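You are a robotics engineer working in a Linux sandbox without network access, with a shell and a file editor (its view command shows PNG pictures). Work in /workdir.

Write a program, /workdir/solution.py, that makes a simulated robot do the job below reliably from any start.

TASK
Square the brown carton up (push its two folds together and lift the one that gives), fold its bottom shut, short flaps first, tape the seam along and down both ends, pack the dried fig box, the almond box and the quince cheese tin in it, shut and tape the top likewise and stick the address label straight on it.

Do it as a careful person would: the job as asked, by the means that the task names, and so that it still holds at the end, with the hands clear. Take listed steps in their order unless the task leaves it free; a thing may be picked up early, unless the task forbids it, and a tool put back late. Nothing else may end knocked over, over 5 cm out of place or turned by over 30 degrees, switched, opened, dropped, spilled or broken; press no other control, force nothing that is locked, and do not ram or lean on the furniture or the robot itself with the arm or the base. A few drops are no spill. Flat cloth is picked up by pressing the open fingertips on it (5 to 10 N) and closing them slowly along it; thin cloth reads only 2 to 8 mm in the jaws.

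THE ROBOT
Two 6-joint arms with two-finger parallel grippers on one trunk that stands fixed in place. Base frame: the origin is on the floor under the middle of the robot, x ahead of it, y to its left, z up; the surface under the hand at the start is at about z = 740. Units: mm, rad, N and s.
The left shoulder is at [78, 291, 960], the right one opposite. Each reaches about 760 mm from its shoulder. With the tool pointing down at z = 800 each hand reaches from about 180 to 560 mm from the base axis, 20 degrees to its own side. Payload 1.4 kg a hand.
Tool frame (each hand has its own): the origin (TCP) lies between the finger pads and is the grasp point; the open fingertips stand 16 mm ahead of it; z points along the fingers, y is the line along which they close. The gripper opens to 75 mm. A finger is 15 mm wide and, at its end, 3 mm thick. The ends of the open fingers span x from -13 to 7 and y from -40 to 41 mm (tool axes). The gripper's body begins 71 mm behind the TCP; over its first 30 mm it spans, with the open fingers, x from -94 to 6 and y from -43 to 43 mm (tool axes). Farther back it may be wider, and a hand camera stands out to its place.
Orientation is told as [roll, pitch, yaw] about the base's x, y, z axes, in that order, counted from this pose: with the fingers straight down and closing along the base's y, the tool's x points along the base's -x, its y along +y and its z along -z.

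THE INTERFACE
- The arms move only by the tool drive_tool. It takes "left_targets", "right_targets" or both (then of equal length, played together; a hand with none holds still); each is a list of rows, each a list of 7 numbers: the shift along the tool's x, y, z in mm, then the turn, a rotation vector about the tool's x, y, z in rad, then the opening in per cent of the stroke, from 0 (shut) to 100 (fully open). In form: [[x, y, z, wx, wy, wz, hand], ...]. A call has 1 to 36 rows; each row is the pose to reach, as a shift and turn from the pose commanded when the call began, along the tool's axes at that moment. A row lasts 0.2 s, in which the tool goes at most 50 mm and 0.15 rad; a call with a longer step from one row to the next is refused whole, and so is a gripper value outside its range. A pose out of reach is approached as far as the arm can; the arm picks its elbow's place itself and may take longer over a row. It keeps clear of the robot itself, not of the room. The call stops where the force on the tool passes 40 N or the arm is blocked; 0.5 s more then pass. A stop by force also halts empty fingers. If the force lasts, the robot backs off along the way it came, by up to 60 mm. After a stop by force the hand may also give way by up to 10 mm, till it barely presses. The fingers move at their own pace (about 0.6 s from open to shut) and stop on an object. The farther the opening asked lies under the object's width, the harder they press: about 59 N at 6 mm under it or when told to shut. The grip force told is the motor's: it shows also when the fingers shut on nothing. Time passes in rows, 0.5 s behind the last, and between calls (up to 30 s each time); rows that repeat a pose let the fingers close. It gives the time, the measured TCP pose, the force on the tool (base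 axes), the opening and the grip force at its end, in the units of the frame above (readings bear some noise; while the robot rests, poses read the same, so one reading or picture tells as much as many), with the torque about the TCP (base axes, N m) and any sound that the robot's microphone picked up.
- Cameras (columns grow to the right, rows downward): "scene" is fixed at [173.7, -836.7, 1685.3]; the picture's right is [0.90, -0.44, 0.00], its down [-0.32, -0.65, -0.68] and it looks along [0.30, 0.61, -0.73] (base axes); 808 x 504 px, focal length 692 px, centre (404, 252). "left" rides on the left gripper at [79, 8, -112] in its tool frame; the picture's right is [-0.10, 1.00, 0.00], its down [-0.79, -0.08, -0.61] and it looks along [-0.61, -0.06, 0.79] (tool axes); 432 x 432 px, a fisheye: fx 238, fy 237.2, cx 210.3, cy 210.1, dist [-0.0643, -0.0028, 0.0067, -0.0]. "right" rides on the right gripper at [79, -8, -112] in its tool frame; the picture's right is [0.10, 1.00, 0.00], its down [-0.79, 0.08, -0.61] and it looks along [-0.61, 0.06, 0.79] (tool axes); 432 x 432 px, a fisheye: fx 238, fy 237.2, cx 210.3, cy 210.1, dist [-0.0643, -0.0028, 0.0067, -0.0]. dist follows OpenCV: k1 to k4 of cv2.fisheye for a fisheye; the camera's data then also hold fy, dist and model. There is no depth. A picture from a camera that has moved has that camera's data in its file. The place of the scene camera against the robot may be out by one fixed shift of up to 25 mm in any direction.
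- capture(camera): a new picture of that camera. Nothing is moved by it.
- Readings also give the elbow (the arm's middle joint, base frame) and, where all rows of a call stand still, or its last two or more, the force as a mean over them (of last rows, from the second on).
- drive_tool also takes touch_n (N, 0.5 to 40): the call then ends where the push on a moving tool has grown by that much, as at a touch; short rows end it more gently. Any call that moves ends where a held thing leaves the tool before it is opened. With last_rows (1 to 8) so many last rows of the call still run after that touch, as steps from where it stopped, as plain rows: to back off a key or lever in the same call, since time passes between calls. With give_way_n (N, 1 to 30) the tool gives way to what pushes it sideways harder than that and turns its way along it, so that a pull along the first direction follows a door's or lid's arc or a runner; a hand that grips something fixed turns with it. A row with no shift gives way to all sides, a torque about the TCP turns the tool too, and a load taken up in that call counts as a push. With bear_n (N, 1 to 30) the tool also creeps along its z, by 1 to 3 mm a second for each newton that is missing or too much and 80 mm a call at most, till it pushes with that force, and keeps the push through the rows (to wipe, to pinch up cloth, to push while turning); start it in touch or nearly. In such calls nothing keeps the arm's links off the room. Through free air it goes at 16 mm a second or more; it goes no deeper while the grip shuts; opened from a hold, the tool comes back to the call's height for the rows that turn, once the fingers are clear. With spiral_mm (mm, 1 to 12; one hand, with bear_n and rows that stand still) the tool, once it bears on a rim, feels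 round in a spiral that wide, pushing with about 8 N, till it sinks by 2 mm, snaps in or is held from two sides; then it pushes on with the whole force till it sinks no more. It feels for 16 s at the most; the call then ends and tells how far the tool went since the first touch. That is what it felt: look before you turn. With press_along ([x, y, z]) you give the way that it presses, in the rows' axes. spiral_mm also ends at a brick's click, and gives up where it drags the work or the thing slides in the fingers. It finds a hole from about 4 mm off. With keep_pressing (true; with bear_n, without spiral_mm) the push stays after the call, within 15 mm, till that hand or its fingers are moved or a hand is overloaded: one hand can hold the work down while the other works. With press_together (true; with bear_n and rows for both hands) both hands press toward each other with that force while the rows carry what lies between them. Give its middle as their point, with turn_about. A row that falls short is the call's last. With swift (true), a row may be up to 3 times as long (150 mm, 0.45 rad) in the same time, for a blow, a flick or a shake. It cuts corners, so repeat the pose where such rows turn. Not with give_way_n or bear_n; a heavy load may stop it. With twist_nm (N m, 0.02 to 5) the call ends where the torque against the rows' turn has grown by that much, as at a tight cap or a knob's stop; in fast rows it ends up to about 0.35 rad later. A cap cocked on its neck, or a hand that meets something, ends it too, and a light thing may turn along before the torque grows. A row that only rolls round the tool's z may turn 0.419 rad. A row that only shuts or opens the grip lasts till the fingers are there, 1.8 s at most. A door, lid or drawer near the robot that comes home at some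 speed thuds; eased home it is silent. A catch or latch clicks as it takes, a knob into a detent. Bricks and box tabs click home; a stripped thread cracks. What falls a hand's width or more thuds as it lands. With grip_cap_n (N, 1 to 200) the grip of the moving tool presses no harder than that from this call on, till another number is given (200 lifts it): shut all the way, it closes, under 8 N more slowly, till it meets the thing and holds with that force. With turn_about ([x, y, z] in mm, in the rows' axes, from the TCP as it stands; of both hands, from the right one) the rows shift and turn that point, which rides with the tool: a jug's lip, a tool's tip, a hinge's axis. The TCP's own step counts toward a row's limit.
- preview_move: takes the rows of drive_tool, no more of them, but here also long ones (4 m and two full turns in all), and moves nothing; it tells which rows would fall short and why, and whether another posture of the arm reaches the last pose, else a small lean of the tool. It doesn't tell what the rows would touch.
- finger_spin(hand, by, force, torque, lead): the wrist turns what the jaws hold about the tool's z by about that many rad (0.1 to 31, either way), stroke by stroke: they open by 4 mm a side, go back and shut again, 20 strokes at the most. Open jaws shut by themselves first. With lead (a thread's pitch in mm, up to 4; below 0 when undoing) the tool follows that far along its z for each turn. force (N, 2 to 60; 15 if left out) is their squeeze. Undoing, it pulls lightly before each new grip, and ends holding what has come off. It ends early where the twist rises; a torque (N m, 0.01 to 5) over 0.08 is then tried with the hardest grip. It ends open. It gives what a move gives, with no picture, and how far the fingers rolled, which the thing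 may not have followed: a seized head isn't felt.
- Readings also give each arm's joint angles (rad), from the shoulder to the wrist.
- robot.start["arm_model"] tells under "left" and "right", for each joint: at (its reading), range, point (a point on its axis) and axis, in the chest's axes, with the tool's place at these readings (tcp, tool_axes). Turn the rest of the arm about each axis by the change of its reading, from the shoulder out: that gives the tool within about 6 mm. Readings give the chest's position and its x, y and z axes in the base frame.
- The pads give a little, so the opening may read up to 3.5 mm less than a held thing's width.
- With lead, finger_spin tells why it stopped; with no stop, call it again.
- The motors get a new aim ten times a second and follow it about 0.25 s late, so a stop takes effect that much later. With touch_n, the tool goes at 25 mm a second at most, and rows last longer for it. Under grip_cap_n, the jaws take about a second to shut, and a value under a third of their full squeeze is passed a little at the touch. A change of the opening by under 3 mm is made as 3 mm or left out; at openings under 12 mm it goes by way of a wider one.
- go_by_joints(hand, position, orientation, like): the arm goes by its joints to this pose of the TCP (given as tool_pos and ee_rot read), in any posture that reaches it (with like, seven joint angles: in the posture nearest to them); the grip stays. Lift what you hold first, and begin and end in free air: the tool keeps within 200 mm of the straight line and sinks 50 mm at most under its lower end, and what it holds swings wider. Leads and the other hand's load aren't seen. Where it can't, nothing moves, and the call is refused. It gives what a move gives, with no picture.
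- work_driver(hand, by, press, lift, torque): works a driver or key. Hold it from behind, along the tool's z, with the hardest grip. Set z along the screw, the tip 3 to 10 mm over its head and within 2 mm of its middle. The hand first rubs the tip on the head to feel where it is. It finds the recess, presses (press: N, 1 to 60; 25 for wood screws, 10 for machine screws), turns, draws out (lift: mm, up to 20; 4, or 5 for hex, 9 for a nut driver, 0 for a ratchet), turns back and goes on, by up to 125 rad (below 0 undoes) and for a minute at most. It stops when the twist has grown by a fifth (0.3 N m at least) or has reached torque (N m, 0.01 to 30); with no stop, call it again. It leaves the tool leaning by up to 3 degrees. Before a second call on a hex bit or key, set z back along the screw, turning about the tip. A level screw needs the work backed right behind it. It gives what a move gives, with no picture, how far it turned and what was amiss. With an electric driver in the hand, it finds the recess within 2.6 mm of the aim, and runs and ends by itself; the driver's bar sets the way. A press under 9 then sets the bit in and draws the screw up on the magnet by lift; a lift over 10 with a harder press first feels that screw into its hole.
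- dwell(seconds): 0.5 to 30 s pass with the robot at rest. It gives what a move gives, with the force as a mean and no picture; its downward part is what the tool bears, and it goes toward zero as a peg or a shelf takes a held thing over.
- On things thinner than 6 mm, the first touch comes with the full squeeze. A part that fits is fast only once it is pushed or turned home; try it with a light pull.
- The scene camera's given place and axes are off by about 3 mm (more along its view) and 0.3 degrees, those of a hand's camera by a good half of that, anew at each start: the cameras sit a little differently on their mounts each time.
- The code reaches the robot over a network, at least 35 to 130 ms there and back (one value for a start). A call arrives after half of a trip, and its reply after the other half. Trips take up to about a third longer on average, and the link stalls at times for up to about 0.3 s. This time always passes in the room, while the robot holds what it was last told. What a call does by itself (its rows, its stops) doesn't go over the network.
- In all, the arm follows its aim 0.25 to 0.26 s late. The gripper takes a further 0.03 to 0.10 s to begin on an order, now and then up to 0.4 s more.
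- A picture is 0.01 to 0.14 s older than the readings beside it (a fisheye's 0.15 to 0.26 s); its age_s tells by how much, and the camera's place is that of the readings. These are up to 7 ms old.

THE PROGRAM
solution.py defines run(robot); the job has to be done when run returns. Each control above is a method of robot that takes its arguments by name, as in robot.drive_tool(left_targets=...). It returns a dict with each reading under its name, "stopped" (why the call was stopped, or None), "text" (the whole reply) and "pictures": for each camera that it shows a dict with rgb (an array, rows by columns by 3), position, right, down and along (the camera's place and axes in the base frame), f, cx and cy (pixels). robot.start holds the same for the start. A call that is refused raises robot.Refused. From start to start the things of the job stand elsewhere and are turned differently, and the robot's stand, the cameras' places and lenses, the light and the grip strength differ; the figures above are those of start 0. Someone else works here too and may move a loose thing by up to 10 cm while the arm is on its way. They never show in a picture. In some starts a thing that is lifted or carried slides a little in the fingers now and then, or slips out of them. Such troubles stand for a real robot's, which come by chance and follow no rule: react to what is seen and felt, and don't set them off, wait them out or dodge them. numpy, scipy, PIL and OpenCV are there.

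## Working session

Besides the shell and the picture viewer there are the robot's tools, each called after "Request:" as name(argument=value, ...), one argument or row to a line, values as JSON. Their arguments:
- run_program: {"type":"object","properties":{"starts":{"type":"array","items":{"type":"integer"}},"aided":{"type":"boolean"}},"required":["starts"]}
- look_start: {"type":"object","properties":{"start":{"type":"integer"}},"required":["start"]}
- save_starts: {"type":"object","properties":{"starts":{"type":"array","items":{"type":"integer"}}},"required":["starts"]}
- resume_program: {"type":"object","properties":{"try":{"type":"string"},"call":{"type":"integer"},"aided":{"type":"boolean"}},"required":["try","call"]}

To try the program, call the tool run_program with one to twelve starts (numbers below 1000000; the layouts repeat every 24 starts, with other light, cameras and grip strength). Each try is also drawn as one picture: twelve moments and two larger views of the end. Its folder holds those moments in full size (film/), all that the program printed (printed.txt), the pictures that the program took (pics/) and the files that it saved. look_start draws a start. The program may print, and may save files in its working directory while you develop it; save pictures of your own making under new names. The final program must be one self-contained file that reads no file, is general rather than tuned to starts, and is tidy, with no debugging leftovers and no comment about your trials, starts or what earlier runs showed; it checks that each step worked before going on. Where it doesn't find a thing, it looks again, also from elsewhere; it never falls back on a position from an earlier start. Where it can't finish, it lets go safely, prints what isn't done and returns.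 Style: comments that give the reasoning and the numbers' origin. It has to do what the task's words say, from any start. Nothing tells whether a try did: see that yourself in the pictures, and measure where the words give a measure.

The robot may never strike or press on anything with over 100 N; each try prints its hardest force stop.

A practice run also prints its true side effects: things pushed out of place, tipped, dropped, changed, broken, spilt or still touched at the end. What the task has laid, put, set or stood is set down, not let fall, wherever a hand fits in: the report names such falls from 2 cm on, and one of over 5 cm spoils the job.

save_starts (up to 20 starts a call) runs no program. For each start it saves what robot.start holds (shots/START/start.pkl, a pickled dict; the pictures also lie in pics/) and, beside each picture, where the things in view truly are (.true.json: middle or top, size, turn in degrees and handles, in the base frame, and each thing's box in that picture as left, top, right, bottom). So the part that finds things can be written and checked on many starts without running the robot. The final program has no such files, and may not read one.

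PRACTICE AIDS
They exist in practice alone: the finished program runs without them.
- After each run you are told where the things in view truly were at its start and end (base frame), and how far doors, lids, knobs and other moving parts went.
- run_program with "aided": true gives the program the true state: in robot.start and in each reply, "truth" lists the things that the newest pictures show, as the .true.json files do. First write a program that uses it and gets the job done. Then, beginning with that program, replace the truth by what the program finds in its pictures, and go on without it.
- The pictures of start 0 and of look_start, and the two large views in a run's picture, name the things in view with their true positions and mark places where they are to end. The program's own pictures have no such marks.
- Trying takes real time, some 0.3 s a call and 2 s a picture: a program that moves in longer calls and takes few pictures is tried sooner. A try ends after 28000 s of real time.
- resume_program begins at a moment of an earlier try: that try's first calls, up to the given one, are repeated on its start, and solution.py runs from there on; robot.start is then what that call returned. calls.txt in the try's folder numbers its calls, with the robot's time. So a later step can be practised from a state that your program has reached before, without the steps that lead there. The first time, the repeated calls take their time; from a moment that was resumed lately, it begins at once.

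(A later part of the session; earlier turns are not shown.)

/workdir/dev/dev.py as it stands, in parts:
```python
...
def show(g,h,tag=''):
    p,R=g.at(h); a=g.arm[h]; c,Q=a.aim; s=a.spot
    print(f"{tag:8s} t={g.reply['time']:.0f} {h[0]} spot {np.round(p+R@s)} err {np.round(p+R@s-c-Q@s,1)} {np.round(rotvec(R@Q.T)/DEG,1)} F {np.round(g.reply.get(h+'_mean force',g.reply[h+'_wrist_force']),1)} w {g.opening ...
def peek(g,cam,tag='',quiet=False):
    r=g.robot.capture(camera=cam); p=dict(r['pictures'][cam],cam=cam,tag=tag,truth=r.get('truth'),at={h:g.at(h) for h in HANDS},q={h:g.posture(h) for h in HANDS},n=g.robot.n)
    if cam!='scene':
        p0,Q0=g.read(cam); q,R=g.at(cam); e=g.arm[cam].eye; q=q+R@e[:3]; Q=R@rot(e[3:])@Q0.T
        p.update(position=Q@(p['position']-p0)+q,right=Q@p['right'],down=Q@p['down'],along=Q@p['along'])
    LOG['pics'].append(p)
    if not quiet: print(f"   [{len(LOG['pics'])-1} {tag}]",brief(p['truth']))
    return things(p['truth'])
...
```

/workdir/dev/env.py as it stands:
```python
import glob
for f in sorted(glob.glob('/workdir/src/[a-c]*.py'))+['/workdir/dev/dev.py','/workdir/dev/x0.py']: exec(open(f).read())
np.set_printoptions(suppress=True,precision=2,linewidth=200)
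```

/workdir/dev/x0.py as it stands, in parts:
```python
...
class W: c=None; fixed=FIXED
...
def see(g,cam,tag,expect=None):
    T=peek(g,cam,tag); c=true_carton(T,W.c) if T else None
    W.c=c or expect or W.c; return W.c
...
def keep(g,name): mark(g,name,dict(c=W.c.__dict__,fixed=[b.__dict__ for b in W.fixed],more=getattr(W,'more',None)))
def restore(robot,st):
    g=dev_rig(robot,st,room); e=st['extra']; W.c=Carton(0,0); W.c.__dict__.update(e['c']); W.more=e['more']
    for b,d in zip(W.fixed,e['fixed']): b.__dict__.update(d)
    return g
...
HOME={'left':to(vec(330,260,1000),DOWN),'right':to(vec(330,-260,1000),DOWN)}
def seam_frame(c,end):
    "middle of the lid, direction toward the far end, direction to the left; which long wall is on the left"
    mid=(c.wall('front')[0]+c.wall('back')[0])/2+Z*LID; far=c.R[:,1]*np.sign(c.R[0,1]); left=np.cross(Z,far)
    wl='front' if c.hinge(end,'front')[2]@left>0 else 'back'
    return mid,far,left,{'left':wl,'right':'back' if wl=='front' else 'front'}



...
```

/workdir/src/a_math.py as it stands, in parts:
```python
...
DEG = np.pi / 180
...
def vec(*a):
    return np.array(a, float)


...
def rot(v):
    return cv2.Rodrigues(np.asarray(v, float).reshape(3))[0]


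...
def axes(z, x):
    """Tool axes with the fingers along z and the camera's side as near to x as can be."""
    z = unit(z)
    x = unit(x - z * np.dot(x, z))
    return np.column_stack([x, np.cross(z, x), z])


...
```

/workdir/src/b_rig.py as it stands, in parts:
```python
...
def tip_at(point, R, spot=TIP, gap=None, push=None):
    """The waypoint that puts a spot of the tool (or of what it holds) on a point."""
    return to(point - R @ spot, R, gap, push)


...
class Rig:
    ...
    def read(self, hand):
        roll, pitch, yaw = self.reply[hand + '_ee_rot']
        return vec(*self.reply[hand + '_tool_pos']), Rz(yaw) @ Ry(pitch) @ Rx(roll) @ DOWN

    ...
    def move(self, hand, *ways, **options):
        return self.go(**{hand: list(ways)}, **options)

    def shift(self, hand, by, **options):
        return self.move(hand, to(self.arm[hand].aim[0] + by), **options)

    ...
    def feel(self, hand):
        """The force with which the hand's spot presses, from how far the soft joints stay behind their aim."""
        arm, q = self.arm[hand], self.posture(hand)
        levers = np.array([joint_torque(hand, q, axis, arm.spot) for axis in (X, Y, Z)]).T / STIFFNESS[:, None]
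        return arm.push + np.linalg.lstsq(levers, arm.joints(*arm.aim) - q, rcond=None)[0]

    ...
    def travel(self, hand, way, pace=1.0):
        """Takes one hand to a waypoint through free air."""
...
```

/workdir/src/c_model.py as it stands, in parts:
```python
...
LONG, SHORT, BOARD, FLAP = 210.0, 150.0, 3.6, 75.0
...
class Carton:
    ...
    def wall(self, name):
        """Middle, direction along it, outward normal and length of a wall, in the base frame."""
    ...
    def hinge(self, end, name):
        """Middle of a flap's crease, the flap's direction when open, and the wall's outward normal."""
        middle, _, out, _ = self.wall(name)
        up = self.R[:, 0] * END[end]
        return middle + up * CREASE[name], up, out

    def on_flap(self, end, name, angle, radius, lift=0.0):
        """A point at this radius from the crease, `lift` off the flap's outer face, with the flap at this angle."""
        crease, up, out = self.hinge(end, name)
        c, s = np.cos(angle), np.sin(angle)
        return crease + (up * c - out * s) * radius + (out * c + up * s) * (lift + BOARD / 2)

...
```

```bash
cd /workdir && cat dev/x0.py
```

```text
DRY=False
FIXED=[Box((353,113,758),Rz(-84*DEG),(100,52,36)),Box((417,288,757),Rz(-80*DEG),(85,50,34)),Box((385,-385,762),np.eye(3),(52,52,44)),Box((621,200,777),np.eye(3),(120,120,76)),Box((514,-466,769),Rz(10*DEG),(310,130,58)),Box((950,-50,870),np.eye(3),(260,440,265))]
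class W: c=None; fixed=FIXED
def room(): return W.fixed+(W.c.boxes() if W.c else [])
def see(g,cam,tag,expect=None):
    T=peek(g,cam,tag); c=true_carton(T,W.c) if T else None
    W.c=c or expect or W.c; return W.c
def square(g):
    c=W.c; A=c.R
    RL=A@axes(vec(np.sin(40*DEG),0,-np.cos(40*DEG)),Y); pin=vec(-3,2.5*np.sign((A.T@RL)[0,1]),16)
    lip=lambda x,z: c.place(-RIM+x,-15,-75+z)
    low=vec(-3,-14.5,16); g.arm['left'].spot=pin; g.arm['right'].spot=low
    def fold(t,r=141,x=-110,out=3.5):
        f=np.clip((t/DEG-60)/60,0,1); R=A@Rz(20*DEG*f)@Rx(35*DEG)@Rz(-25*DEG*f)@DOWN
        return tip_at(c.place(x,-105-r*np.cos(t),-75-out+r*np.sin(t)),R,low)
    g.travel('left',tip_at(lip(0,45),RL,pin,gap=0)); w=fold(0,160); g.travel('right',to(w[0]+70*Z,w[1],25))
    g.go(left=[tip_at(lip(2,8),RL,pin)],right=[to(w[0]+5*Z)],speed=9)
    g.move('left',tip_at(lip(3.5,-.5),RL,pin),speed=2,hold=2); g.move('left',to(push=A@vec(2,0,-14)),hold=1); show(g,'left','pin')
    g.move('right',fold(0,158,out=5.5),fold(0,141,out=5.5),speed=3,hold=1)
    g.move('right',*[fold(t*DEG) for t in range(5,40,5)],speed=4); see(g,'right','35')
    g.move('right',*[fold(t*DEG,141 if t<100 else 136) for t in range(40,138,5)],speed=8,hold=2); show(g,'right'); see(g,'right','145')
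    g.move('right',*[fold(t*DEG,136) for t in range(130,80,-5)],speed=10)
    g.shift('right',A@vec(0,-15,50),speed=12); see(g,'right','free',c.copy(skew=np.pi/2))
    g.move('left',to(push=np.zeros(3)),to(g.arm['left'].aim[0]+A@vec(-40,0,50)),speed=12)
    for h in HANDS: g.arm[h].spot=TIP
EDGE=vec(6,0,15)
def pinch_way(h,mid,axis,half,alpha,gamma=65*DEG,gap=None,force=None):
    out=axis*SIDE[h]; fwd=np.cross(axis,Z); d=fwd*np.sin(alpha)-Z*np.cos(alpha)
    R=axes(d*np.cos(gamma)-out*np.sin(gamma),-out)
    return tip_at(mid+out*half,R,EDGE,gap,None if force is None else -out*force)
def tumble(g,c,off,xy,a0=56*DEG,turn=np.pi/2,F=9,gap=50):
    mid=(c.wall('left')[0]+c.wall('right')[0])/2+off; axis=c.R[:,1]*np.sign(c.R[1,1]); half=LONG/2+BOARD
    both=lambda *a,**k:{h:[pinch_way(h,*a,**k)] for h in HANDS}
    for h in HANDS:
        g.arm[h].spot=EDGE; g.travel(h,pinch_way(h,mid+Z*25,axis,half+30,a0,gap=gap))
    g.go(**both(mid,axis,half+12,a0),speed=12); g.go(**both(mid,axis,half,a0),speed=3); g.go(**both(mid,axis,half,a0,force=F),hold=1)
    show(g,'left','pinch'); show(g,'right')
    ways={h:[] for h in HANDS}; pts=np.vstack([b.corners() for b in c.boxes()])-mid; yaw=heading(axis)-np.pi/2
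    Q=lambda t:Ry(np.clip(t,0,1)*turn)@Rz(-yaw*min(1,2.5*t)); low=lambda t:-(pts@Q(t).T)[:,2].min()
    for t in np.linspace(0,1,13):
        m=mid+(vec(*xy,0)-mid)*min(1,2.5*t); m[2]=TABLE+max(low(t),low(t+.04))+18
        for h in HANDS: ways[h].append(pinch_way(h,m,Q(t)@axis,half,a0-t*turn,force=F))
    g.go(**ways,speed=10,turn=.07,hold=1); show(g,'left','up'); show(g,'right'); peek(g,'left','turned')
    m[2]=TABLE+low(1); a=a0-turn
    g.go(**both(m-2*Z,Y,half,a,force=F),speed=4,hold=1); peek(g,'left','down')
    g.go(**both(m,Y,half,a,force=0)); g.go(**both(m,Y,half+25,a),speed=6)
    for h in HANDS: g.arm[h].spot=TIP
    return c.copy(p=m+Q(1)@(c.p-mid),R=Q(1)@c.R)
def stand_pose(xy,psi,end='bottom'):
    "that end up, left wall toward heading psi"
    x=Z*END[end]; y=level(psi); return Carton(vec(*xy,TABLE+(RIM if end=='bottom' else LID)),np.column_stack([x,y,np.cross(x,y)]))
def flap_grip(c,end,w,ang,r=55,beta=0,cam=-1,along=0,gap=None):
    crease,up,out=c.hinge(end,w); d=up*np.cos(ang)-out*np.sin(ang); y=c.wall(w)[1]
    if w in('front','back'): y=c.R[:,1]
    return to(crease+d*r+y*along,axes(-d*np.cos(beta)+y*np.sin(beta),y*cam),gap)
def lowest(c): return min(b.corners()[:,2].min() for b in c.boxes())
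def stand_up(g,c,end,goal,h='right',b=52*DEG,sag=-3*DEG,peeks=True,tilt=25*DEG,along=0):
    g.arm[h].spot=np.zeros(3)
    w=flap_grip(c,end,'back',-tilt,along=along,beta=b,gap=50); w0=flap_grip(c,end,'back',-3*DEG,along=along,beta=b); w[0]=w0[0]+8*Z
    g.travel(h,to(w0[0]-c.R[:,0]*48*-END[end],w[1],50)); g.move(h,to(w0[0]),speed=10); g.move(h,to(w[0],gap=0),hold=4); show(g,h,'grip')
    e=flap_grip(goal,end,'back',sag,along=along,beta=b); spin=rotvec(w[1].T@e[1]); ways=[to(w[0]+Z*50)]
    pts=(np.vstack([x.corners() for x in c.boxes()])-w0[0])@w0[1]
    for t in np.linspace(0,1,9)[1:]:
        R=w[1]@rot(spin*t); p=w[0]+(e[0]-w[0])*t; p[2]=TABLE+28-(pts@R[2]).min(); ways.append(to(p,R))
    for k in range(0,9,3):
        g.move(h,*ways[k:k+3],speed=12,turn=.08,hold=2)
        if peeks: show(g,h,'way'); peek(g,'left' if k<6 else 'right','way')
    g.move(h,to(e[0]),speed=5,hold=1); show(g,h,'down')
    g.move(h,flap_grip(goal,end,'back',0,along=along,beta=b),speed=5,turn=.06,hold=1); show(g,h,'down'); see(g,'right','upright',goal)
ROLLER=vec(107,-61,0)
GUN_BALLS=np.array([(r*np.cos(a),r*np.sin(a),0,30) for r,n in((28,7),) for a in np.arange(n)*2*np.pi/n]+[(u,-25,0,17) for u in(-70,-100,-125,-150,-175)]+[(u,-50,w,15) for u in(55,80,105) for w in(-14,14)])
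def gun_truth(T):
    t=T['red tape gun']; R=Rz(t['yaw']*DEG); return vec(*t['centre'])+R@vec(36.5,8,0),R
def gun_grip(lam,cam,u,w=-6): return vec(u,-25,w),axes(vec(np.sin(lam),0,-np.cos(lam)),cam*vec(-np.cos(lam),0,-np.sin(lam)))
def gun_way(pose,grip,up=0,gap=None): return to(pose[0]+pose[1]@grip[0]+Z*up,pose[1]@grip[1],gap)
def gun_hold(g,grip):
    a=g.arm['right']; f=lambda p:(p-grip[0])@grip[1]
    a.held=np.c_[f(GUN_BALLS[:,:3]),GUN_BALLS[:,3]]; a.load=(5,f(vec(0,-15,0))); a.spot=f(ROLLER); a.width=22
def drop(g,h):
    a=g.arm[h]; a.held=a.load=a.width=None; a.spot=TIP
def gun_box(pose): return Box(pose[0]+pose[1]@vec(-36.5,-8,0),pose[1],(310,130,58))
def gun_take(g,pose,grip):
    h='right'; g.travel(h,gun_way(pose,grip,70,50)); g.move(h,gun_way(pose,grip),speed=12,hold=1); show(g,h,'at gun'); g.move(h,to(gap=0),hold=4); gun_hold(g,grip); W.fixed[4]=Box((0,0,0),np.eye(3),(1,1,1))
    g.move(h,gun_way(pose,grip,45),speed=10,hold=1); show(g,h,'lifted')
def gun_put(g,pose,grip):
    h='right'; g.travel(h,gun_way(pose,grip,45)); g.move(h,gun_way(pose,grip,2),speed=7); drop(g,h); g.move(h,to(),hold=1); g.move(h,to(gap=50),hold=2); W.fixed[4]=gun_box(pose); g.move(h,gun_way(pose,grip,70),speed=20)
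def gunR(T,th):
    u=-np.cos(th)*Z+np.sin(th)*T; v=-np.sin(th)*Z-np.cos(th)*T; return np.column_stack([u,v,np.cross(u,v)])
def roller_at(point,T,th,grip,push=None):
    G=gunR(T,th); return to(point+G@(grip[0]-ROLLER),G@grip[1],None,push)
def move_box(g,i,xy,yaw,h='left'):
    b=W.fixed[i]; a=heading(b.R[:,0]); sw=heading(b.centre-mount(h)); a=sw+wrap(a-sw,np.pi); R=Rz(a)@DOWN; p=vec(*b.centre[:2],762)
    g.travel(h,to(p+Z*70,R,75)); g.move(h,to(p),speed=15,hold=1); g.grip(h,0,25); g.arm[h].width=52; show(g,h,'box'); g.move(h,to(p+Z*70))
    q=vec(*xy,762); g.move(h,to(q+Z*70,Rz(yaw)@DOWN),to(q+Z*15)); g.move(h,to(q),speed=5,hold=1); g.grip(h,75); g.arm[h].width=None; g.move(h,to(q+Z*70))
    W.fixed[i]=Box(vec(*xy,b.centre[2]),Rz(yaw),b.half*2)
def keep(g,name): mark(g,name,dict(c=W.c.__dict__,fixed=[b.__dict__ for b in W.fixed],more=getattr(W,'more',None)))
def restore(robot,st):
    g=dev_rig(robot,st,room); e=st['extra']; W.c=Carton(0,0); W.c.__dict__.update(e['c']); W.more=e['more']
    for b,d in zip(W.fixed,e['fixed']): b.__dict__.update(d)
    return g
ENDS=np.array([(6,0,16),(-10,0,16)])
def press_way(c,end,w,a,lean,cam,r=58,lift=0,gap=None,side=0,yaw=0):
    "fingertips on the flap's outer face; tool leans outward; cam=+1 camera outward"
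    crease,up,out=c.hinge(end,w); R=Rz(yaw)@axes(-up*np.cos(lean)-out*np.sin(lean),cam*(out*np.cos(lean)-up*np.sin(lean)))
    n=out*np.cos(a)+up*np.sin(a); P=c.on_flap(end,w,a,r,lift)+c.wall(w)[1]*side
    p=P-R@TIP; return to(p-n*((p+ENDS@R.T-P)@n).min(),R,gap)
def lean_for(a,cam): return np.interp(a/DEG,[0,90,135],[55,35,35] if cam>0 else [50,15,-2])*DEG
def held_pose(g,h,end,b=52*DEG,along=-40):
    "the square carton that hangs on the hand, stood on the table"
    p,R=g.at(h); y=unit(vec(-R[1,1],R[0,1],0)); y=y*np.sign(y@R[:,2]); c=stand_pose((0,0),heading(y),end)
    c.p[:2]+=(p-flap_grip(c,end,'back',0,along=along,beta=b)[0])[:2]; return c
def bend(g,c,end,jobs,angles,look='left',gain=.9,top=14):
    "jobs: hand -> (wall, way(a)); force feedback"
    F={h:0*Z for h in jobs}; a0=angles[0]
    for a in angles[1:]:
        ways={}
        for h,(w,way) in jobs.items():
            ways[h]=[]
            for t in (.5,1):
                x=way(a0+(a-a0)*t); x[3]=rot(np.cross(c.hinge(end,w)[2],c.hinge(end,w)[1])*(a-a0)*t*DEG*(h==next(iter(jobs))))@F[h]; ways[h].append(x)
        g.go(**ways,speed=7); a0=a; s=f'{a:4.0f}'
        for h,(w,way) in jobs.items():
            f=g.feel(h); F[h]=g.arm[h].push+gain*(f-g.arm[h].push); F[h]*=min(1,top/max(norm(F[h]),1e-6))
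            _,up,out=c.hinge(end,w); n=out*np.cos(a*DEG)+up*np.sin(a*DEG)
            s+=f"  {h[0]} Fn {-f@n:.1f} F {np.round(f,1)} err {np.round(g.point(h)-g.arm[h].aim[0]-g.arm[h].aim[1]@TIP)}"
        print(s)
        if look and (a in(30,35,60,90) or a==angles[-1]): peek(g,look,f'{a}')

def hold_way(c,end,w,s,ang=0,b=52*DEG,off=40,r=55,gap=None):
    "s=+-1: the hand leans toward s*(carton y) (long flaps)"
    crease,up,out=c.hinge(end,w); d=up*np.cos(ang)-out*np.sin(ang); y=c.R[:,1 if w in('front','back') else 2]*s
    return to(crease+d*r+y*off,axes(-d*np.cos(b)-y*np.sin(b),y),gap)
def hung(g,h,c,end,w,s,off=40):
    p,R=g.at(h); y=unit(vec(-R[1,1],R[0,1],0)); y=y*np.sign(y@c.R[:,1]); n=stand_pose((0,0),heading(y),end)
    n.p[:2]+=(p-hold_way(n,end,w,s,off=off)[0])[:2]; n.flaps=dict(c.flaps); return n
def take_flap(g,h,c,end,w,s,off=40):
    x=hold_way(c,end,w,s,off=off); g.arm[h].spot=0*Z; g.travel(h,to(x[0]+45*Z,x[1],45)); g.move(h,to(x[0]),speed=10); g.move(h,to(gap=0),hold=4); show(g,h,'flap')
def leave_flap(g,h):
    g.move(h,to(gap=40),hold=2); g.shift(h,40*Z-20*g.arm[h].aim[1][:,2],speed=14); g.arm[h].spot=TIP
def fold_short(g,h,c,end,w,near,yaw,top=150,dwell=0,again=0,d=70,first=0):
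    def way(a,**k):
        x=press_way(c,end,w,a*DEG,np.interp(a,[0,90,150],[60,30,20])*DEG,1,yaw=yaw,**k); x[0]=x[0]+c.hinge(end,near)[2]*(75-d); return x
    g.travel(h,way(first,lift=25,gap=0)); g.move(h,way(first,lift=2),speed=6)
    bend(g,c,end,{h:(w,way)},[a for a in (0,10,20,35,50,70,90,110,130) if first<=a<top]+[top,top],h,top=9)
    if dwell: g.wait(dwell); peek(g,h,'dwelt')
    for _ in range(again):
        P=g.arm[h].push; x=[way(a,lift=3) for a in (130,110,90,70)]; x[0][3]=0*Z; g.move(h,*x,speed=12); peek(g,h,'up'); x=[way(a) for a in (90,110,130,top)]; x[-1][3]=P; g.move(h,*x,speed=10,hold=2); peek(g,h,'again')
    back=[way(a,lift=3) for a in np.linspace(top,top*.4,5)[1:]]+[way(top*.3,lift=20)]
    back[0][3]=0*Z; g.move(h,*back,speed=12); c.flaps[end,w]=.6*(top-10)*DEG; W.c=c; see(g,h,'free')
def swing(g,h,c,end,w,s,goal,lift=6):
    a=heading(c.R[:,1]); turn=wrap(heading(goal.R[:,1])-a); ways=[]
    for t in np.linspace(0,1,9):
        x=hold_way(stand_pose((c.p+(goal.p-c.p)*t)[:2],a+turn*t,end),end,w,s); ways.append(to(x[0]+lift*Z,x[1]))
    g.move(h,*ways,x,speed=12,turn=.09,hold=1); W.c=goal.copy(flaps=dict(c.flaps)); return hung(g,h,W.c,end,w,s)
HOME={'left':to(vec(330,260,1000),DOWN),'right':to(vec(330,-260,1000),DOWN)}
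def seam_frame(c,end):
    "middle of the lid, direction toward the far end, direction to the left; which long wall is on the left"
    mid=(c.wall('front')[0]+c.wall('back')[0])/2+Z*LID; far=c.R[:,1]*np.sign(c.R[0,1]); left=np.cross(Z,far)
    wl='front' if c.hinge(end,'front')[2]@left>0 else 'back'
    return mid,far,left,{'left':wl,'right':'back' if wl=='front' else 'front'}



def shut_long(g,c,end,at=68,hold_at=-35,pitch=33*DEG,F=14,twist=70):
    mid,far,left,ws=seam_frame(c,end); s=-np.sign(far@c.R[:,1])
    def way(at):
        def f(a,**k):
            x=press_way(c,end,ws['right'],a*DEG,np.interp(a,[0,45,90],[62,45,42])*DEG,1,r=54,**k); x[0]=x[0]+far*at; return x
        return f
    take_flap(g,'left',c,end,ws['left'],s); c=hung(g,'left',c,end,ws['left'],s); W.c=c; mid,far,left,ws=seam_frame(c,end)
    h='right'; w=way(-5); g.travel(h,w(0,lift=25,gap=0)); g.move(h,w(0,lift=2),speed=6)
    bend(g,c,end,{h:(ws[h],w)},[0,10,20,30,45,60,75,90],h,top=11)
    back=[w(a,lift=3) for a in (75,60,48)]+[w(42,lift=18)]; back[0][3]=0*Z; w=way(at); g.move(h,*back,w(42,lift=18),w(48),speed=12)
    bend(g,c,end,{h:(ws[h],w)},[48,62,76,90],h,top=11); g.move(h,to(push=-12*Z),hold=1); show(g,h,'press'); c.flaps[end,ws[h]]=90*DEG; keep(g,'one')
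    h='left'
    for a0 in (0,twist/2):
        g.move(h,*[hold_way(c,end,ws[h],s,a*DEG) for a in np.linspace(a0,a0+twist/2,5)],speed=7,turn=.08,hold=1); show(g,h,'twist'); peek(g,'right','twist')
    g.move(h,hold_way(c,end,ws[h],s,55*DEG),hold_way(c,end,ws[h],s,40*DEG),speed=9); g.move(h,to(gap=30),hold=2); g.move(h,hold_way(c,end,ws[h],s,40*DEG,r=105,off=55),speed=12); g.arm[h].spot=TIP
    c.flaps[end,ws[h]]=40*DEG; W.c=c; c=see(g,h,'pre'); mid,far,left,ws=seam_frame(c,end)
    def straddle(a,lift=0,gap=None):
        R=rot(-far*np.interp(a,[35,90],[20,0])*DEG)@axes(-Z*np.cos(pitch)+far*np.sin(pitch),-far); spot=vec(6,19.5*np.sign(left@R[:,1]),16)
        return tip_at(c.on_flap(end,ws['left'],a*DEG,57,lift)+far*hold_at,R,spot,gap)
    g.travel('left',straddle(30,lift=25,gap=36)); g.move('left',straddle(35),speed=6)
    bend(g,c,end,{'left':(ws['left'],straddle)},[35,50,65,78,90],'left')
    g.move('left',to(push=-F*Z),hold=1); show(g,'left','hold')
    g.move('right',to(push=0*Z),to(g.arm['right'].aim[0]+30*Z-30*left),speed=10); c.flaps[end,ws['left']]=90*DEG; W.c=c; see(g,'right','held'); show(g,'left','hold'); print(g.feel('left'))
```

View /workdir/runs/038_start6/film.png

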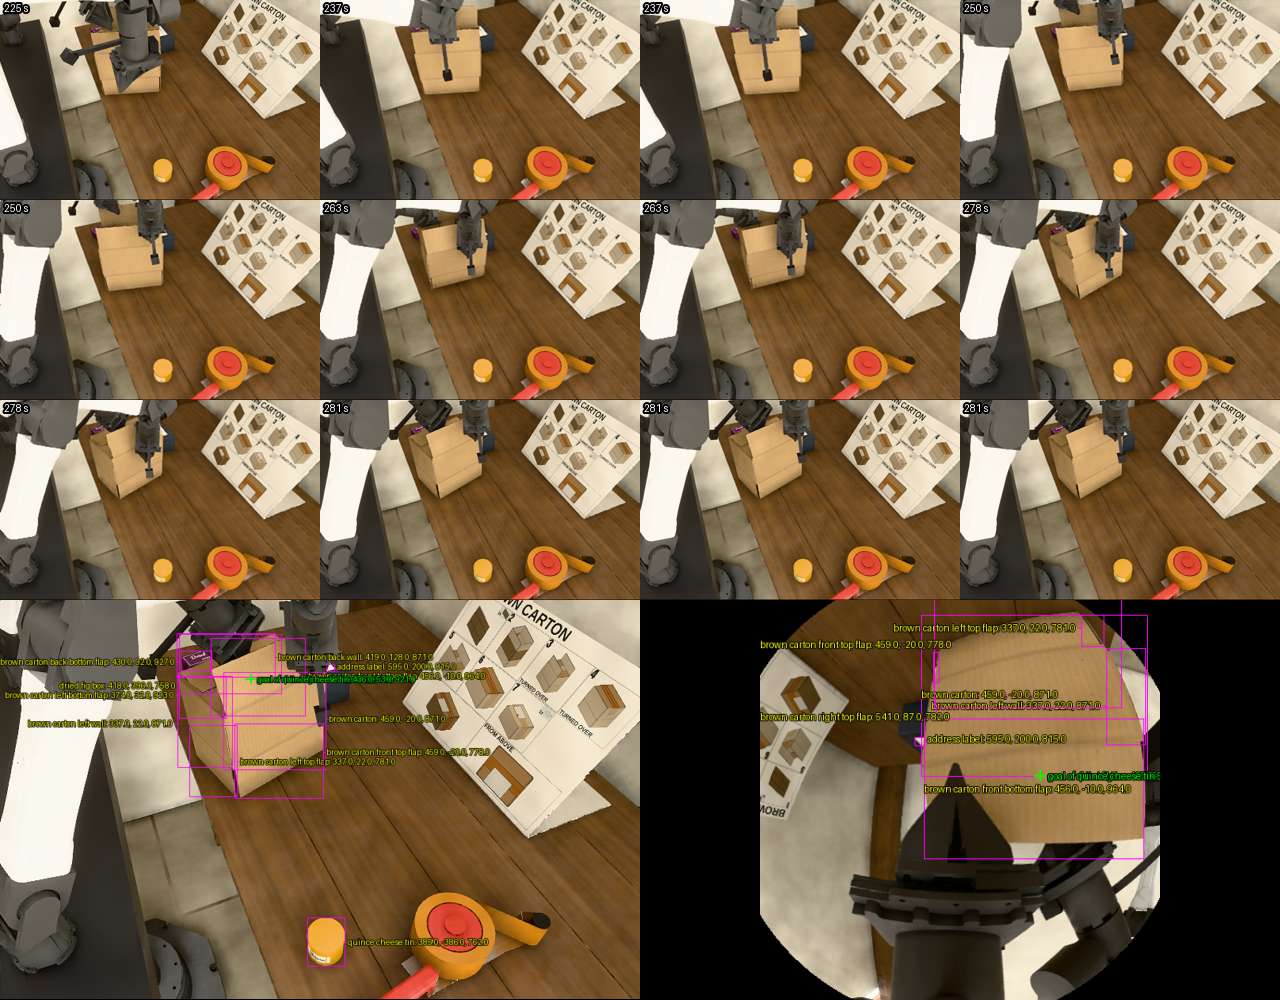

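```bash
cd /workdir; cat src/c_model.py dev/dev.py dev/B dev/x7.py dev/x6.py; sed -n 1,207p src/a_math.py | grep -n "^def \|^class \|^[A-Z_]* = " 
```

```text
# ---------------------------------------------------------------- the carton

# Measured in the pictures: inner length and width, board, and the flaps with their creases' heights from the middle.
LONG, SHORT, BOARD, FLAP = 210.0, 150.0, 3.6, 75.0
CREASE = {'front': 55.5, 'back': 55.5, 'left': 52.0, 'right': 52.0}
WALLS = ('front', 'left', 'back', 'right')
END = {'bottom': -1, 'top': 1}
FLAT = 2 * DEG
LID = 55.5 + BOARD / 2        # from the middle to the outside of the shut long flaps
RIM = 55.5 + FLAP             # from the middle to the edge of the open long flaps


class Carton:
    """Frame: x from the bottom to the top, y along the front wall toward the left wall, z from front to back.

    The origin is where the middle will be once it is square, fixed to the front wall.
    """

    def __init__(self, p, R, skew=np.pi / 2, flaps=None):
        self.p, self.R, self.skew = p, R, skew
        self.flaps = dict(flaps or {(e, w): 0.0 for e in END for w in WALLS})

    def copy(self, **change):
        twin = Carton(self.p, self.R, self.skew, self.flaps)
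        twin.__dict__.update(change)
        return twin

    def place(self, x, y, z):
        return self.p + self.R @ vec(x, y, z)

    def wall(self, name):
        """Middle, direction along it, outward normal and length of a wall, in the base frame."""
        rise = vec(0, -np.cos(self.skew), np.sin(self.skew))
        a, b = vec(0, LONG / 2, -SHORT / 2), vec(0, -LONG / 2, -SHORT / 2)
        start, end = {'front': (b, a), 'left': (a, a + rise * SHORT), 'back': (a + rise * SHORT, b + rise * SHORT),
                      'right': (b + rise * SHORT, b)}[name]
        along = unit(end - start)
        out = np.cross(along, X)
        return self.p + self.R @ ((start + end + out * BOARD) / 2), self.R @ along, self.R @ out, norm(end - start)

    def hinge(self, end, name):
        """Middle of a flap's crease, the flap's direction when open, and the wall's outward normal."""
        middle, _, out, _ = self.wall(name)
        up = self.R[:, 0] * END[end]
        return middle + up * CREASE[name], up, out

    def on_flap(self, end, name, angle, radius, lift=0.0):
        """A point at this radius from the crease, `lift` off the flap's outer face, with the flap at this angle."""
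        crease, up, out = self.hinge(end, name)
        c, s = np.cos(angle), np.sin(angle)
        return crease + (up * c - out * s) * radius + (out * c + up * s) * (lift + BOARD / 2)

    def panels(self):
        """The twelve boards as boxes: first axis away from the carton's middle, second along the wall."""
        boxes = {}
        for name in WALLS:
            middle, along, out, length = self.wall(name)
            boxes[name] = Box(middle, np.column_stack([self.R[:, 0], along, out]), (2 * CREASE[name], length, BOARD))
            for end in END:
                crease, up, _ = self.hinge(end, name)
                c, s = np.cos(self.flaps[end, name]), np.sin(self.flaps[end, name])
                R = np.column_stack([up * c - out * s, along, out * c + up * s])
                boxes[end, name] = Box(crease + R[:, 0] * FLAP / 2, R, (FLAP, length - 6, BOARD))
        return boxes

    def boxes(self):
        return list(self.panels().values())


# ================= dev only
import pickle, contextlib, time as _time
CAL6={'left': {'off': [0.003, 0.01336, -0.00106, 0.05125, 0.0129, -0.01617], 'base': [13.87, 1.57, 0.2], 'eye': [-0.78425, 0.1867, -1.87198, -0.00441, -0.00619, 0.00025]}, 'right': {'off': [0.01306, 0.00241, -0.00057, -0.0752, 0.02708, 0.02859], 'base': [-16.36, -1.68, 5.19], 'eye': [-0.72112, 0.49226, 0.93442, -0.00329, -0.0062, 0.00042]}}
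KNOWN={'arm_model','stopped','text','time','chest position','chest axes','pictures','truth','taken','stops so far'}
LOG=dict(log=[],pics=[],marks=[])
def things(t):
    if isinstance(t,dict): t=t.get('things',t)
    return {x['name']:x for x in t or []}
def brief(t):
    T=things(t); out=[]
    for n,t in T.items():
        m=n.replace('brown carton','c').replace(' flap','').replace('bottom','B').replace('top','T')
        if 'now' in t:
            if m in('c back wall','c left wall') and 'brown carton right wall' in T: continue
            out.append(f"{m[2]}{m.split()[-1][0]}={t['now']:.0f}")
    out.sort(key=lambda s:(s[1],s[0]))
    c=true_carton(T)
    if c: out.append(f"c={np.round(c.p).astype(int)} x{np.round(c.R[:,0],2)} y{np.round(c.R[:,1],2)}")
    return ' '.join(out)
def true_carton(T,old=None):
    c=Carton(np.zeros(3),np.eye(3)) if old is None else Carton(np.zeros(3),np.eye(3),old.skew,old.flaps)
    for w in ('right','left','back'):
        t=T.get(f'brown carton {w} wall')
        if t: c.skew=(180-t['now'] if w=='back' else t['now'])*DEG
    A=[];B=[]
    for e in END:
        for w in WALLS:
            t=T.get(f'brown carton {w} {e} flap')
            if t:
                c.flaps[e,w]=t['now']*DEG; A+=[c.hinge(e,w)[0],c.panels()[e,w].centre]; B+=[t['pivot'],t['centre']]
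    for w in WALLS[1:]:
        t=T.get(f'brown carton {w} wall')
        if t: A.append(c.wall(w)[0]); B.append(t['centre'])
    if len(A)<4: return None
    A=np.array(A);B=np.array(B,float); r,_=Rotation.align_vectors(B-B.mean(0),A-A.mean(0)); c.R=r.as_matrix(); c.p=B.mean(0)-c.R@A.mean(0)
    return c
class Spy:
    """wraps the robot: logs every call"""
    def __init__(s,robot): s.robot=robot; s.start=robot.start; s.Refused=robot.Refused; s.n=0; s.truth=robot.start.get('truth')
    def __getattr__(s,name):
        def call(**kw):
            r=getattr(s.robot,name)(**kw); s.n+=1
            LOG['log'].append(dict(name=name,n=s.n,r={k:v for k,v in r.items() if k not in('pictures','truth')},kw={k:v for k,v in kw.items() if 'targets' not in k}))
            for k in r:
                if (k not in KNOWN and not k.startswith(('left','right','stopped'))) or 'short' in k: print(f'   >> #{s.n} t={r.get("time",0):.0f}',k,':',str(r[k])[:200])
            if r.get('stopped'): print(f'   STOP #{s.n}',r['stopped'][:70 if 'as was asked' in r['stopped'] else 260])
            if name=='capture': s.truth=r.get('truth')
            return r
        return call
def show(g,h,tag=''):
    p,R=g.at(h); a=g.arm[h]; c,Q=a.aim; s=a.spot
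    print(f"{tag:8s} t={g.reply['time']:.0f} {h[0]} spot {np.round(p+R@s)} err {np.round(p+R@s-c-Q@s,1)} {np.round(rotvec(R@Q.T)/DEG,1)} F {np.round(g.reply.get(h+'_mean force',g.reply[h+'_wrist_force']),1)} w {g.opening(h)}")
def peek(g,cam,tag='',quiet=False):
    r=g.robot.capture(camera=cam); p=dict(r['pictures'][cam],cam=cam,tag=tag,truth=r.get('truth'),at={h:g.at(h) for h in HANDS},q={h:g.posture(h) for h in HANDS},n=g.robot.n)
    if cam!='scene':
        p0,Q0=g.read(cam); q,R=g.at(cam); e=g.arm[cam].eye; q=q+R@e[:3]; Q=R@rot(e[3:])@Q0.T
        p.update(position=Q@(p['position']-p0)+q,right=Q@p['right'],down=Q@p['down'],along=Q@p['along'])
    LOG['pics'].append(p)
    if not quiet: print(f"   [{len(LOG['pics'])-1} {tag}]",brief(p['truth']))
    return things(p['truth'])
def mark(g,name,extra=None):
    st=pickle.dumps(dict(arm={h:g.arm[h].__dict__ for h in HANDS},extra=extra)); LOG['marks'].append((name,g.robot.n,st)); print(f'== mark {name} call {g.robot.n} t={g.reply["time"]:.0f}')
def run(robot):
    np.set_printoptions(suppress=True,precision=2,linewidth=200)
    spy=Spy(robot); spy.n=N0
    with open('log.txt','w') as f, contextlib.redirect_stdout(f):
        try: exp(spy,pickle.loads(ST) if ST else None)
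        except Exception:
            import traceback; traceback.print_exc(file=f)
        finally: pickle.dump(LOG,open('log.pkl','wb'))
def dev_rig(robot,st,room):
    g=Rig(robot,room)
    if st:
        for h in HANDS: g.arm[h].__dict__.update(st['arm'][h])
    else:
        for h in HANDS:
            a=g.arm[h]; a.offset,a.shift,a.eye=(np.array(CAL6[h][k]) for k in('off','base','eye')); a.aim=g.at(h)
    return g
#!/bin/bash
cd /workdir; cat dev/x0.py $1 > /tmp/x.py; dev/b.sh /tmp/x.py $2 $3 && python3 dev/fake.py 2>&1 | cut -c1-200 | tail -40
def exp(robot,st):
    g=restore(robot,st); end='bottom'
    c=hung(g,'right',W.c,end,'back',-1); print(c.p,c.R[:,1])
    fold_short(g,'left',c,end,'left','back',15*DEG,top=70,d=28)
    fold_short(g,'left',c,end,'left','back',15*DEG,dwell=20,first=20); c=hung(g,'right',c,end,'back',-1)
    leave_flap(g,'right'); take_flap(g,'left',c,end,'front',1); c=hung(g,'left',c,end,'front',1); print(c.p,c.R[:,1]); see(g,'right','handed')
    fold_short(g,'right',c,end,'right','front',0,again=3,d=60); g.travel('right',HOME['right'])
    c=swing(g,'left',c,end,'front',1,stand_pose((450,30),162*DEG)); leave_flap(g,'left'); see(g,'left','swung'); g.wait(20); see(g,'left','later')
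    keep(g,'shorts')
def short_way(c,end,w,a,**k):
    d=np.interp(a,[25,90],[28,70]); way=press_way(c,end,w,a*DEG,lean_for(a*DEG,1),1,**k); way[0]=way[0]+c.R[:,2]*(75-d); return way
def exp(robot,st):
    g=restore(robot,st)
    goal=stand_pose((430,0),82*DEG); stand_up(g,W.c,'bottom',goal,peeks=False,along=-40); keep(g,'held')
    c=W.c; back=c.wall('back')[0]; c=c.copy(skew=np.pi/2); c.p=c.p+back-c.wall('back')[0]
    way=lambda a,**k:short_way(c,'bottom','left',a,yaw=20*DEG,**k); h='left'
    g.travel(h,way(0,lift=30,gap=0)); g.move(h,way(0,lift=2),speed=6)
    a0=0
    for a1 in (10,20,35,60,90,115,135):
        g.move(h,*[way(a) for a in list(np.arange(a0,a1,10))+[a1]],speed=6,hold=2); show(g,'left',f'{a1}'); show(g,'right'); peek(g,'left',f'{a1}')
        a0=a1
        if a1 in(90,135):
            g.move(h,*[way(a) for a in np.arange(a1,a1-81,-10)],speed=8,hold=2); peek(g,'left','back'); a0=a1-80
    keep(g,'short')
12:DEG = np.pi / 180
13:TABLE = 740.0
14:DOWN = np.diag([-1.0, 1.0, -1.0])       # tool axes with the fingers straight down
15:HANDS = ('left', 'right')
16:SIDE = {'left': 1, 'right': -1}
17:OTHER = {'left': 'right', 'right': 'left'}
20:class GiveUp(Exception):
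24:def vec(*a):
28:def norm(v):
32:def unit(v):
36:def wrap(a, period=2 * np.pi):
40:def rot(v):
44:def rotvec(R):
48:def about(axis, angle):
60:def Rx(a):
64:def Ry(a):
68:def Rz(a):
72:def heading(v):
76:def level(a):
80:def axes(z, x):
91:WRIST_TO_TCP = vec(44.2, 0, 166)
92:RANGE = np.array([[-2.583, 3.019], [-1.535, 2.059], [0.035, 3.054], [-1.535, 1.535], [0.035, 3.106], [-2.059, 2.059]])
95:def mount(hand):
99:def chain(hand, q):
115:def fk(hand, q):
119:def ik(hand, p, R):
142:def joint_torque(hand, q, force, point):
150:def finger_balls():
160:FINGER = finger_balls()
161:PALM = np.array([(x, y, -72, 13) for x in (-82, -57, -32, -7) for y in (-30, 0, 30)]      # slide plate
166:def arm_balls(hand, q, gap, held=None):
182:class Box:
197:def clear_of(balls, boxes):
203:def apart(a, b):
```

```bash
cd /workdir && python3 - <<'E'
s=open('dev/x0.py').read()
i=s.index('def shut_long')
s=s[:i]+'''
def edge_way(c,end,w,a,lean,along=0,lift=0,V=0,H=0,gap=None,pitch=0,cam=1):
    "fingertip end on the flap's outer top corner"
    crease,up,out=c.hinge(end,w); y=c.wall(w)[1]; far=y*np.sign(y[0])
    R=rot(np.cross(far,Z)*pitch)@axes(-up*np.cos(lean)-out*np.sin(lean),cam*(out*np.cos(lean)-up*np.sin(lean)))
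    return tip_at(c.on_flap(end,w,a*DEG,FLAP)+far*along+Z*lift-R@vec(-1,0,0)*0,R,vec(-2,0,16),gap,-Z*V-out*H)
def crease_long(g,h,c,end,w,lean=18*DEG,along=-10,pitch=0,look=True):
    a0=c.flaps[end,w]/DEG; way=lambda a,**k:edge_way(c,end,w,a,lean,along,pitch=pitch,**k)
    g.travel(h,way(a0,lift=18,gap=0)); g.move(h,way(a0,lift=1),speed=5,hold=1); show(g,h,'edge'); g.move(h,way(a0,V=8),hold=1); show(g,h,'edge')
    V=lambda a:np.interp(a,[0,35,60,90],[9,9,7.5,4.5]); H=lambda a:np.interp(a,[0,15,60,90],[0,1.2,.5,0])
    for A in ([8,15,22],[30,38,45],[53,60,68],[75,82,88,91]):
        g.move(h,*[way(a,V=V(a),H=H(a)) for a in A],speed=6,hold=1); show(g,h,f'{A[-1]}'); print('    feel',g.feel(h))
        if look: peek(g,h,f'{A[-1]}')
    g.move(h,way(80,V=2),way(65,lift=3),way(50,lift=8),way(45,lift=25),speed=10); c.flaps[end,w]=50*DEG; W.c=c; return see(g,h,'free')
def straddle(g,c,end,at=-35,pitch=33*DEG,F=14,wide=60,gap=40,h='left'):
    mid,far,left,ws=seam_frame(c,end); R=axes(-Z*np.cos(pitch)+far*np.sin(pitch),-far); spot=vec(6,0,16); g.arm[h].spot=spot
    way=lambda z,gap=None,F=0:tip_at(mid+far*at+Z*z,R,spot,gap,-Z*F)
    g.travel(h,way(68,wide)); g.move(h,way(40),speed=8); g.move(h,way(28,F=6),way(18,F=11),speed=4,hold=1); show(g,h,'straddle'); peek(g,'right','half')
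    g.move(h,way(8,gap,F=13),way(0,F=F),speed=4,hold=2); show(g,h,'straddle'); print(g.feel(h))
    for w in ws.values(): c.flaps[end,w]=90*DEG
    W.c=c; return see(g,'right','shut')
'''
open('dev/x0.py','w').write(s)
E
cat > dev/x8.py <<'E'
def exp(robot,st):
    g=restore(robot,st); end='bottom'; c=W.c; mid,far,left,ws=seam_frame(c,end)
    c=crease_long(g,'left',c,end,ws['left']); g.travel('left',HOME['left'])
    c=crease_long(g,'right',c,end,ws['right']); g.shift('right',vec(0,-130,0)); keep(g,'creased')
    straddle(g,c,end); keep(g,'shut'); peek(g,'scene','shut')
E
dev/B dev/x8.py 035 shorts; cat dev/fake.py | head -40; cat dev/t1.py dev/t2.py dev/search_tape.py
```

```text
Traceback (most recent call last):
  File "/workdir/dev/fake.py", line 34, in <module>
    spy=ns['Spy'](Fake()); ns['exp'](spy,pickle.loads(ns['ST']) if ns['ST'] else None)
                           ~~~~~~~~~^^^^^^^^^^^^^^^^^^^^^^^^^^^^^^^^^^^^^^^^^^^^^^^^^^
  File "<string>", line 832, in exp
  File "<string>", line 817, in crease_long
  File "<string>", line 481, in travel
GiveUp: the left arm cannot reach [ 463.  118. 1034.]
# offline stand-in for the robot: follows commands exactly; reports arm-arm and reach problems
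import sys,pickle,numpy as np
src=open('/workdir/solution.py').read(); ns={}; exec(src,ns); globals().update(ns)
class Fake:
    Refused=RuntimeError
    def __init__(s):
        s.start=pickle.load(open('/workdir/shots/6/start.pkl','rb')); s.r={k:v for k,v in s.start.items()}
        if ns['ST']:
            st=pickle.loads(ns['ST'])
            for h in HANDS: s.put(h,*st['arm'][h]['sent'])
            s.start=dict(s.r)
    def put(s,h,p,R): s.r[h+'_tool_pos']=list(p); s.r[h+'_ee_rot']=list(Rotation.from_matrix(R@DOWN).as_euler('xyz'))
    def drive_tool(s,**kw):
        for h in HANDS:
            t=kw.get(h+'_targets')
            if t is None: continue
            t=np.array(t); d=np.diff(np.vstack([np.zeros(7),t]),axis=0)
            if np.linalg.norm(d[:,:3],axis=1).max()>50 or np.linalg.norm(d[:,3:6],axis=1).max()>.15: print('TOO LONG ROW',h,np.linalg.norm(d[:,:3],axis=1).max(),np.linalg.norm(d[:,3:6],axis=1).max())
            e=s.r[h+'_ee_rot']; R=Rz(e[2])@Ry(e[1])@Rx(e[0])@DOWN; s.put(h,s.r[h+'_tool_pos']+R@t[-1,:3],R@rot(t[-1,3:6])); n=len(t); s.r[h+'_grip_width']=t[-1,6]*.75
        s.r['time']+=n*.2+.6; s.r['stopped']=None; return dict(s.r)
    def dwell(s,seconds): s.r['time']+=seconds; return dict(s.r)
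    def capture(s,camera): return dict(s.r,truth=None)
play=ns['Rig'].play
def checked(g,rows,**kw):
    q={h:g.arm[h].joints(np.array([r[0] for r in rows[h]]),np.array([r[1] for r in rows[h]])) if h in rows else g.arm[h].joints(*g.arm[h].aim) for h in HANDS}
    b={h:g.arm[h].balls(q[h],rows[h][-1][2] if h in rows else None) for h in HANDS}; ap=apart(b['left'],b['right'])
    m={h[0]:round(g.arm[h].reach(np.array([r[0] for r in rows[h]]),np.array([r[1] for r in rows[h]])),2) for h in rows}
    ob={h[0]:round(clear_of(b[h],ns.get('FIXED',[]))) for h in rows}
    if ap<15 or min(m.values())<.12 or min(ob.values())<10: print(f'   !! t={g.reply["time"]:.0f} apart {ap:.0f} reach {m} obst {ob}',file=sys.stdout)
    return play(g,rows,**kw)
ns['Rig'].play=checked; ns['DRY']=True
np.set_printoptions(suppress=True,precision=2,linewidth=200)
ns['peek']=lambda *a,**k:{}; ns['show']=lambda *a,**k:None
spy=ns['Spy'](Fake()); ns['exp'](spy,pickle.loads(ns['ST']) if ns['ST'] else None)
def exp(robot,st):
    g=dev_rig(robot,st,room); W.c=Carton(vec(490,-55,818.6),np.eye(3),FLAT); h='right'
    pose=(vec(514,-466,769)+Rz(10*DEG)@vec(36.5,8,0),Rz(10*DEG)); g1=gun_grip(10*DEG,1,-105)
    gun_take(g,pose,g1)
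    R=Rz(62*DEG); pose2=(vec(450,-510,769)-R@vec(-105,-25,0),R); gun_put(g,pose2,g1)
    T=peek(g,h,'put',True); print(T.get('red tape gun'),pose2[0])
    if 'red tape gun' in T: pose2=gun_truth(T); print(pose2[0])
    g2=gun_grip(8*DEG,-1,-80); gun_take(g,pose2,g2)
    T=level(150*DEG); p0=vec(560,-200,753+12.5)
    g.travel(h,roller_at(p0+Z*40,T,-10*DEG,g2)); show(g,h,'upright'); g.settle(h); show(g,h,'settled'); print(peek(g,'scene','up',True).get('red tape gun'))
    RL=axes(level(-60*DEG)*.5-Z,-level(-60*DEG)); tip=vec(440,-20,752)
    g.travel('left',tip_at(tip+Z*30,RL,gap=50)); g.move('left',tip_at(tip,RL),speed=5,hold=1); g.move('left',to(push=-15*Z),hold=1); show(g,'left','hold'); print(peek(g,'left','up',True).get('red tape gun'))
    mark(g,'ready',dict(g2=g2))
    g.move(h,roller_at(p0,T,-10*DEG,g2),speed=5,hold=1); show(g,h,'touch'); g.move(h,to(push=-8*Z),hold=2); show(g,h,'press')
    for s in (30,60,90,120):
        g.move(h,roller_at(p0+T*s,T,-10*DEG,g2),speed=5,hold=1); show(g,h,f'roll{s}'); print('      M',g.reply['right_moment'])
    T_=peek(g,'left','rolled',True); peek(g,'scene','rolled',True); print([v for k,v in T_.items() if 'tape' in k]); mark(g,'rolled',dict(g2=g2))
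def exp(robot,st):
    g=dev_rig(robot,st,room); W.c=Carton(vec(490,-55,818.6),np.eye(3),FLAT); h='right'; g2=st['extra']['g2']; W.fixed[4]=Box((0,0,0),np.eye(3),(1,1,1))
    T=level(150*DEG)
    for th,F,p0,d in ((-50,18,vec(590,-190,765.5),70),(30,18,vec(560,-250,765.5),70),(-50,18,vec(470,-240,765.5),-60)):
        g.move(h,roller_at(p0+Z*25,T,th*DEG,g2),speed=15,turn=.08,hold=1); g.move(h,roller_at(p0,T,th*DEG,g2),speed=5,hold=1); g.move(h,to(push=-F*Z),hold=6); show(g,h,'press')
        g.move(h,roller_at(p0+T*d,T,th*DEG,g2),speed=5,hold=1); show(g,h,'roll'); g.move(h,to(push=np.zeros(3))); g.shift(h,Z*30,speed=6,hold=1); show(g,h,'lift'); peek(g,'scene','t',True)
    g.shift(h,vec(-60,60,60),speed=15); peek(g,'scene','t',True)
exec(open('dev/env.py').read())
from itertools import product
ROLLER=vec(107,-61,0)
def gunR(T,th):
    d=-Z; u=np.cos(th)*d+np.sin(th)*T; v=np.sin(th)*d-np.cos(th)*T; return np.column_stack([u,v,np.cross(u,v)])
def grip(lam,cam,gu):
    return vec(gu,-25,0),axes(vec(np.sin(lam),0,-np.cos(lam)),cam*vec(-np.cos(lam),0,-np.sin(lam)))
def stations(top):
    a=108.6+12.5
    return [(-a,top-50,(-12,38)),(-a+4,top+8,(-45,38)),(0,top+12.5,(-80,38)),(a-4,top+8,(-90,-30)),(a,top-55,(-130,-52)),(a,top-55,(-30,0))]
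def score(h,lam,cam,gu,tau,xy,top):
    gp,gR=grip(lam,cam,gu); T=level(tau); out=[];ths=[]
    for s,z,(lo,hi) in stations(top):
        th=np.linspace(lo,hi,7)*DEG; G=np.array([gunR(T,t) for t in th])
        p=vec(*xy,0)+T*s+Z*z+G@(gp-ROLLER); m=ik(h,p,G@gR)[1]; out.append(m.max()); ths.append(th[m.argmax()]/DEG)
    return min(out),out,ths
if __name__=='__main__':
  for h,cam in (('right',1),('right',-1),('left',1),('left',-1)):
    res=[]
    for lam,tau,x,y in product((-30,0,20,40,55,90),range(0,360,15),(400,470),(-200,-100,0,100)):
        a=score(h,lam*DEG,cam,-90,tau*DEG,(x,y),928); 
        if a[0]<-.1: continue
        b=score(h,lam*DEG,cam,-90,tau*DEG,(x,y),855); res.append((min(a[0],b[0]),lam,tau,x,y,*a[1],*a[2]))
    print(h,cam,len(res)); seen={}
    for r in sorted(res)[::-1]:
        k=(r[1],r[3])
        if seen.get(k,0)<1: print(np.array(r[:5]),np.array(r[5:11]),np.round(r[11:])); seen[k]=seen.get(k,0)+1resume 035_start6 call 109
```

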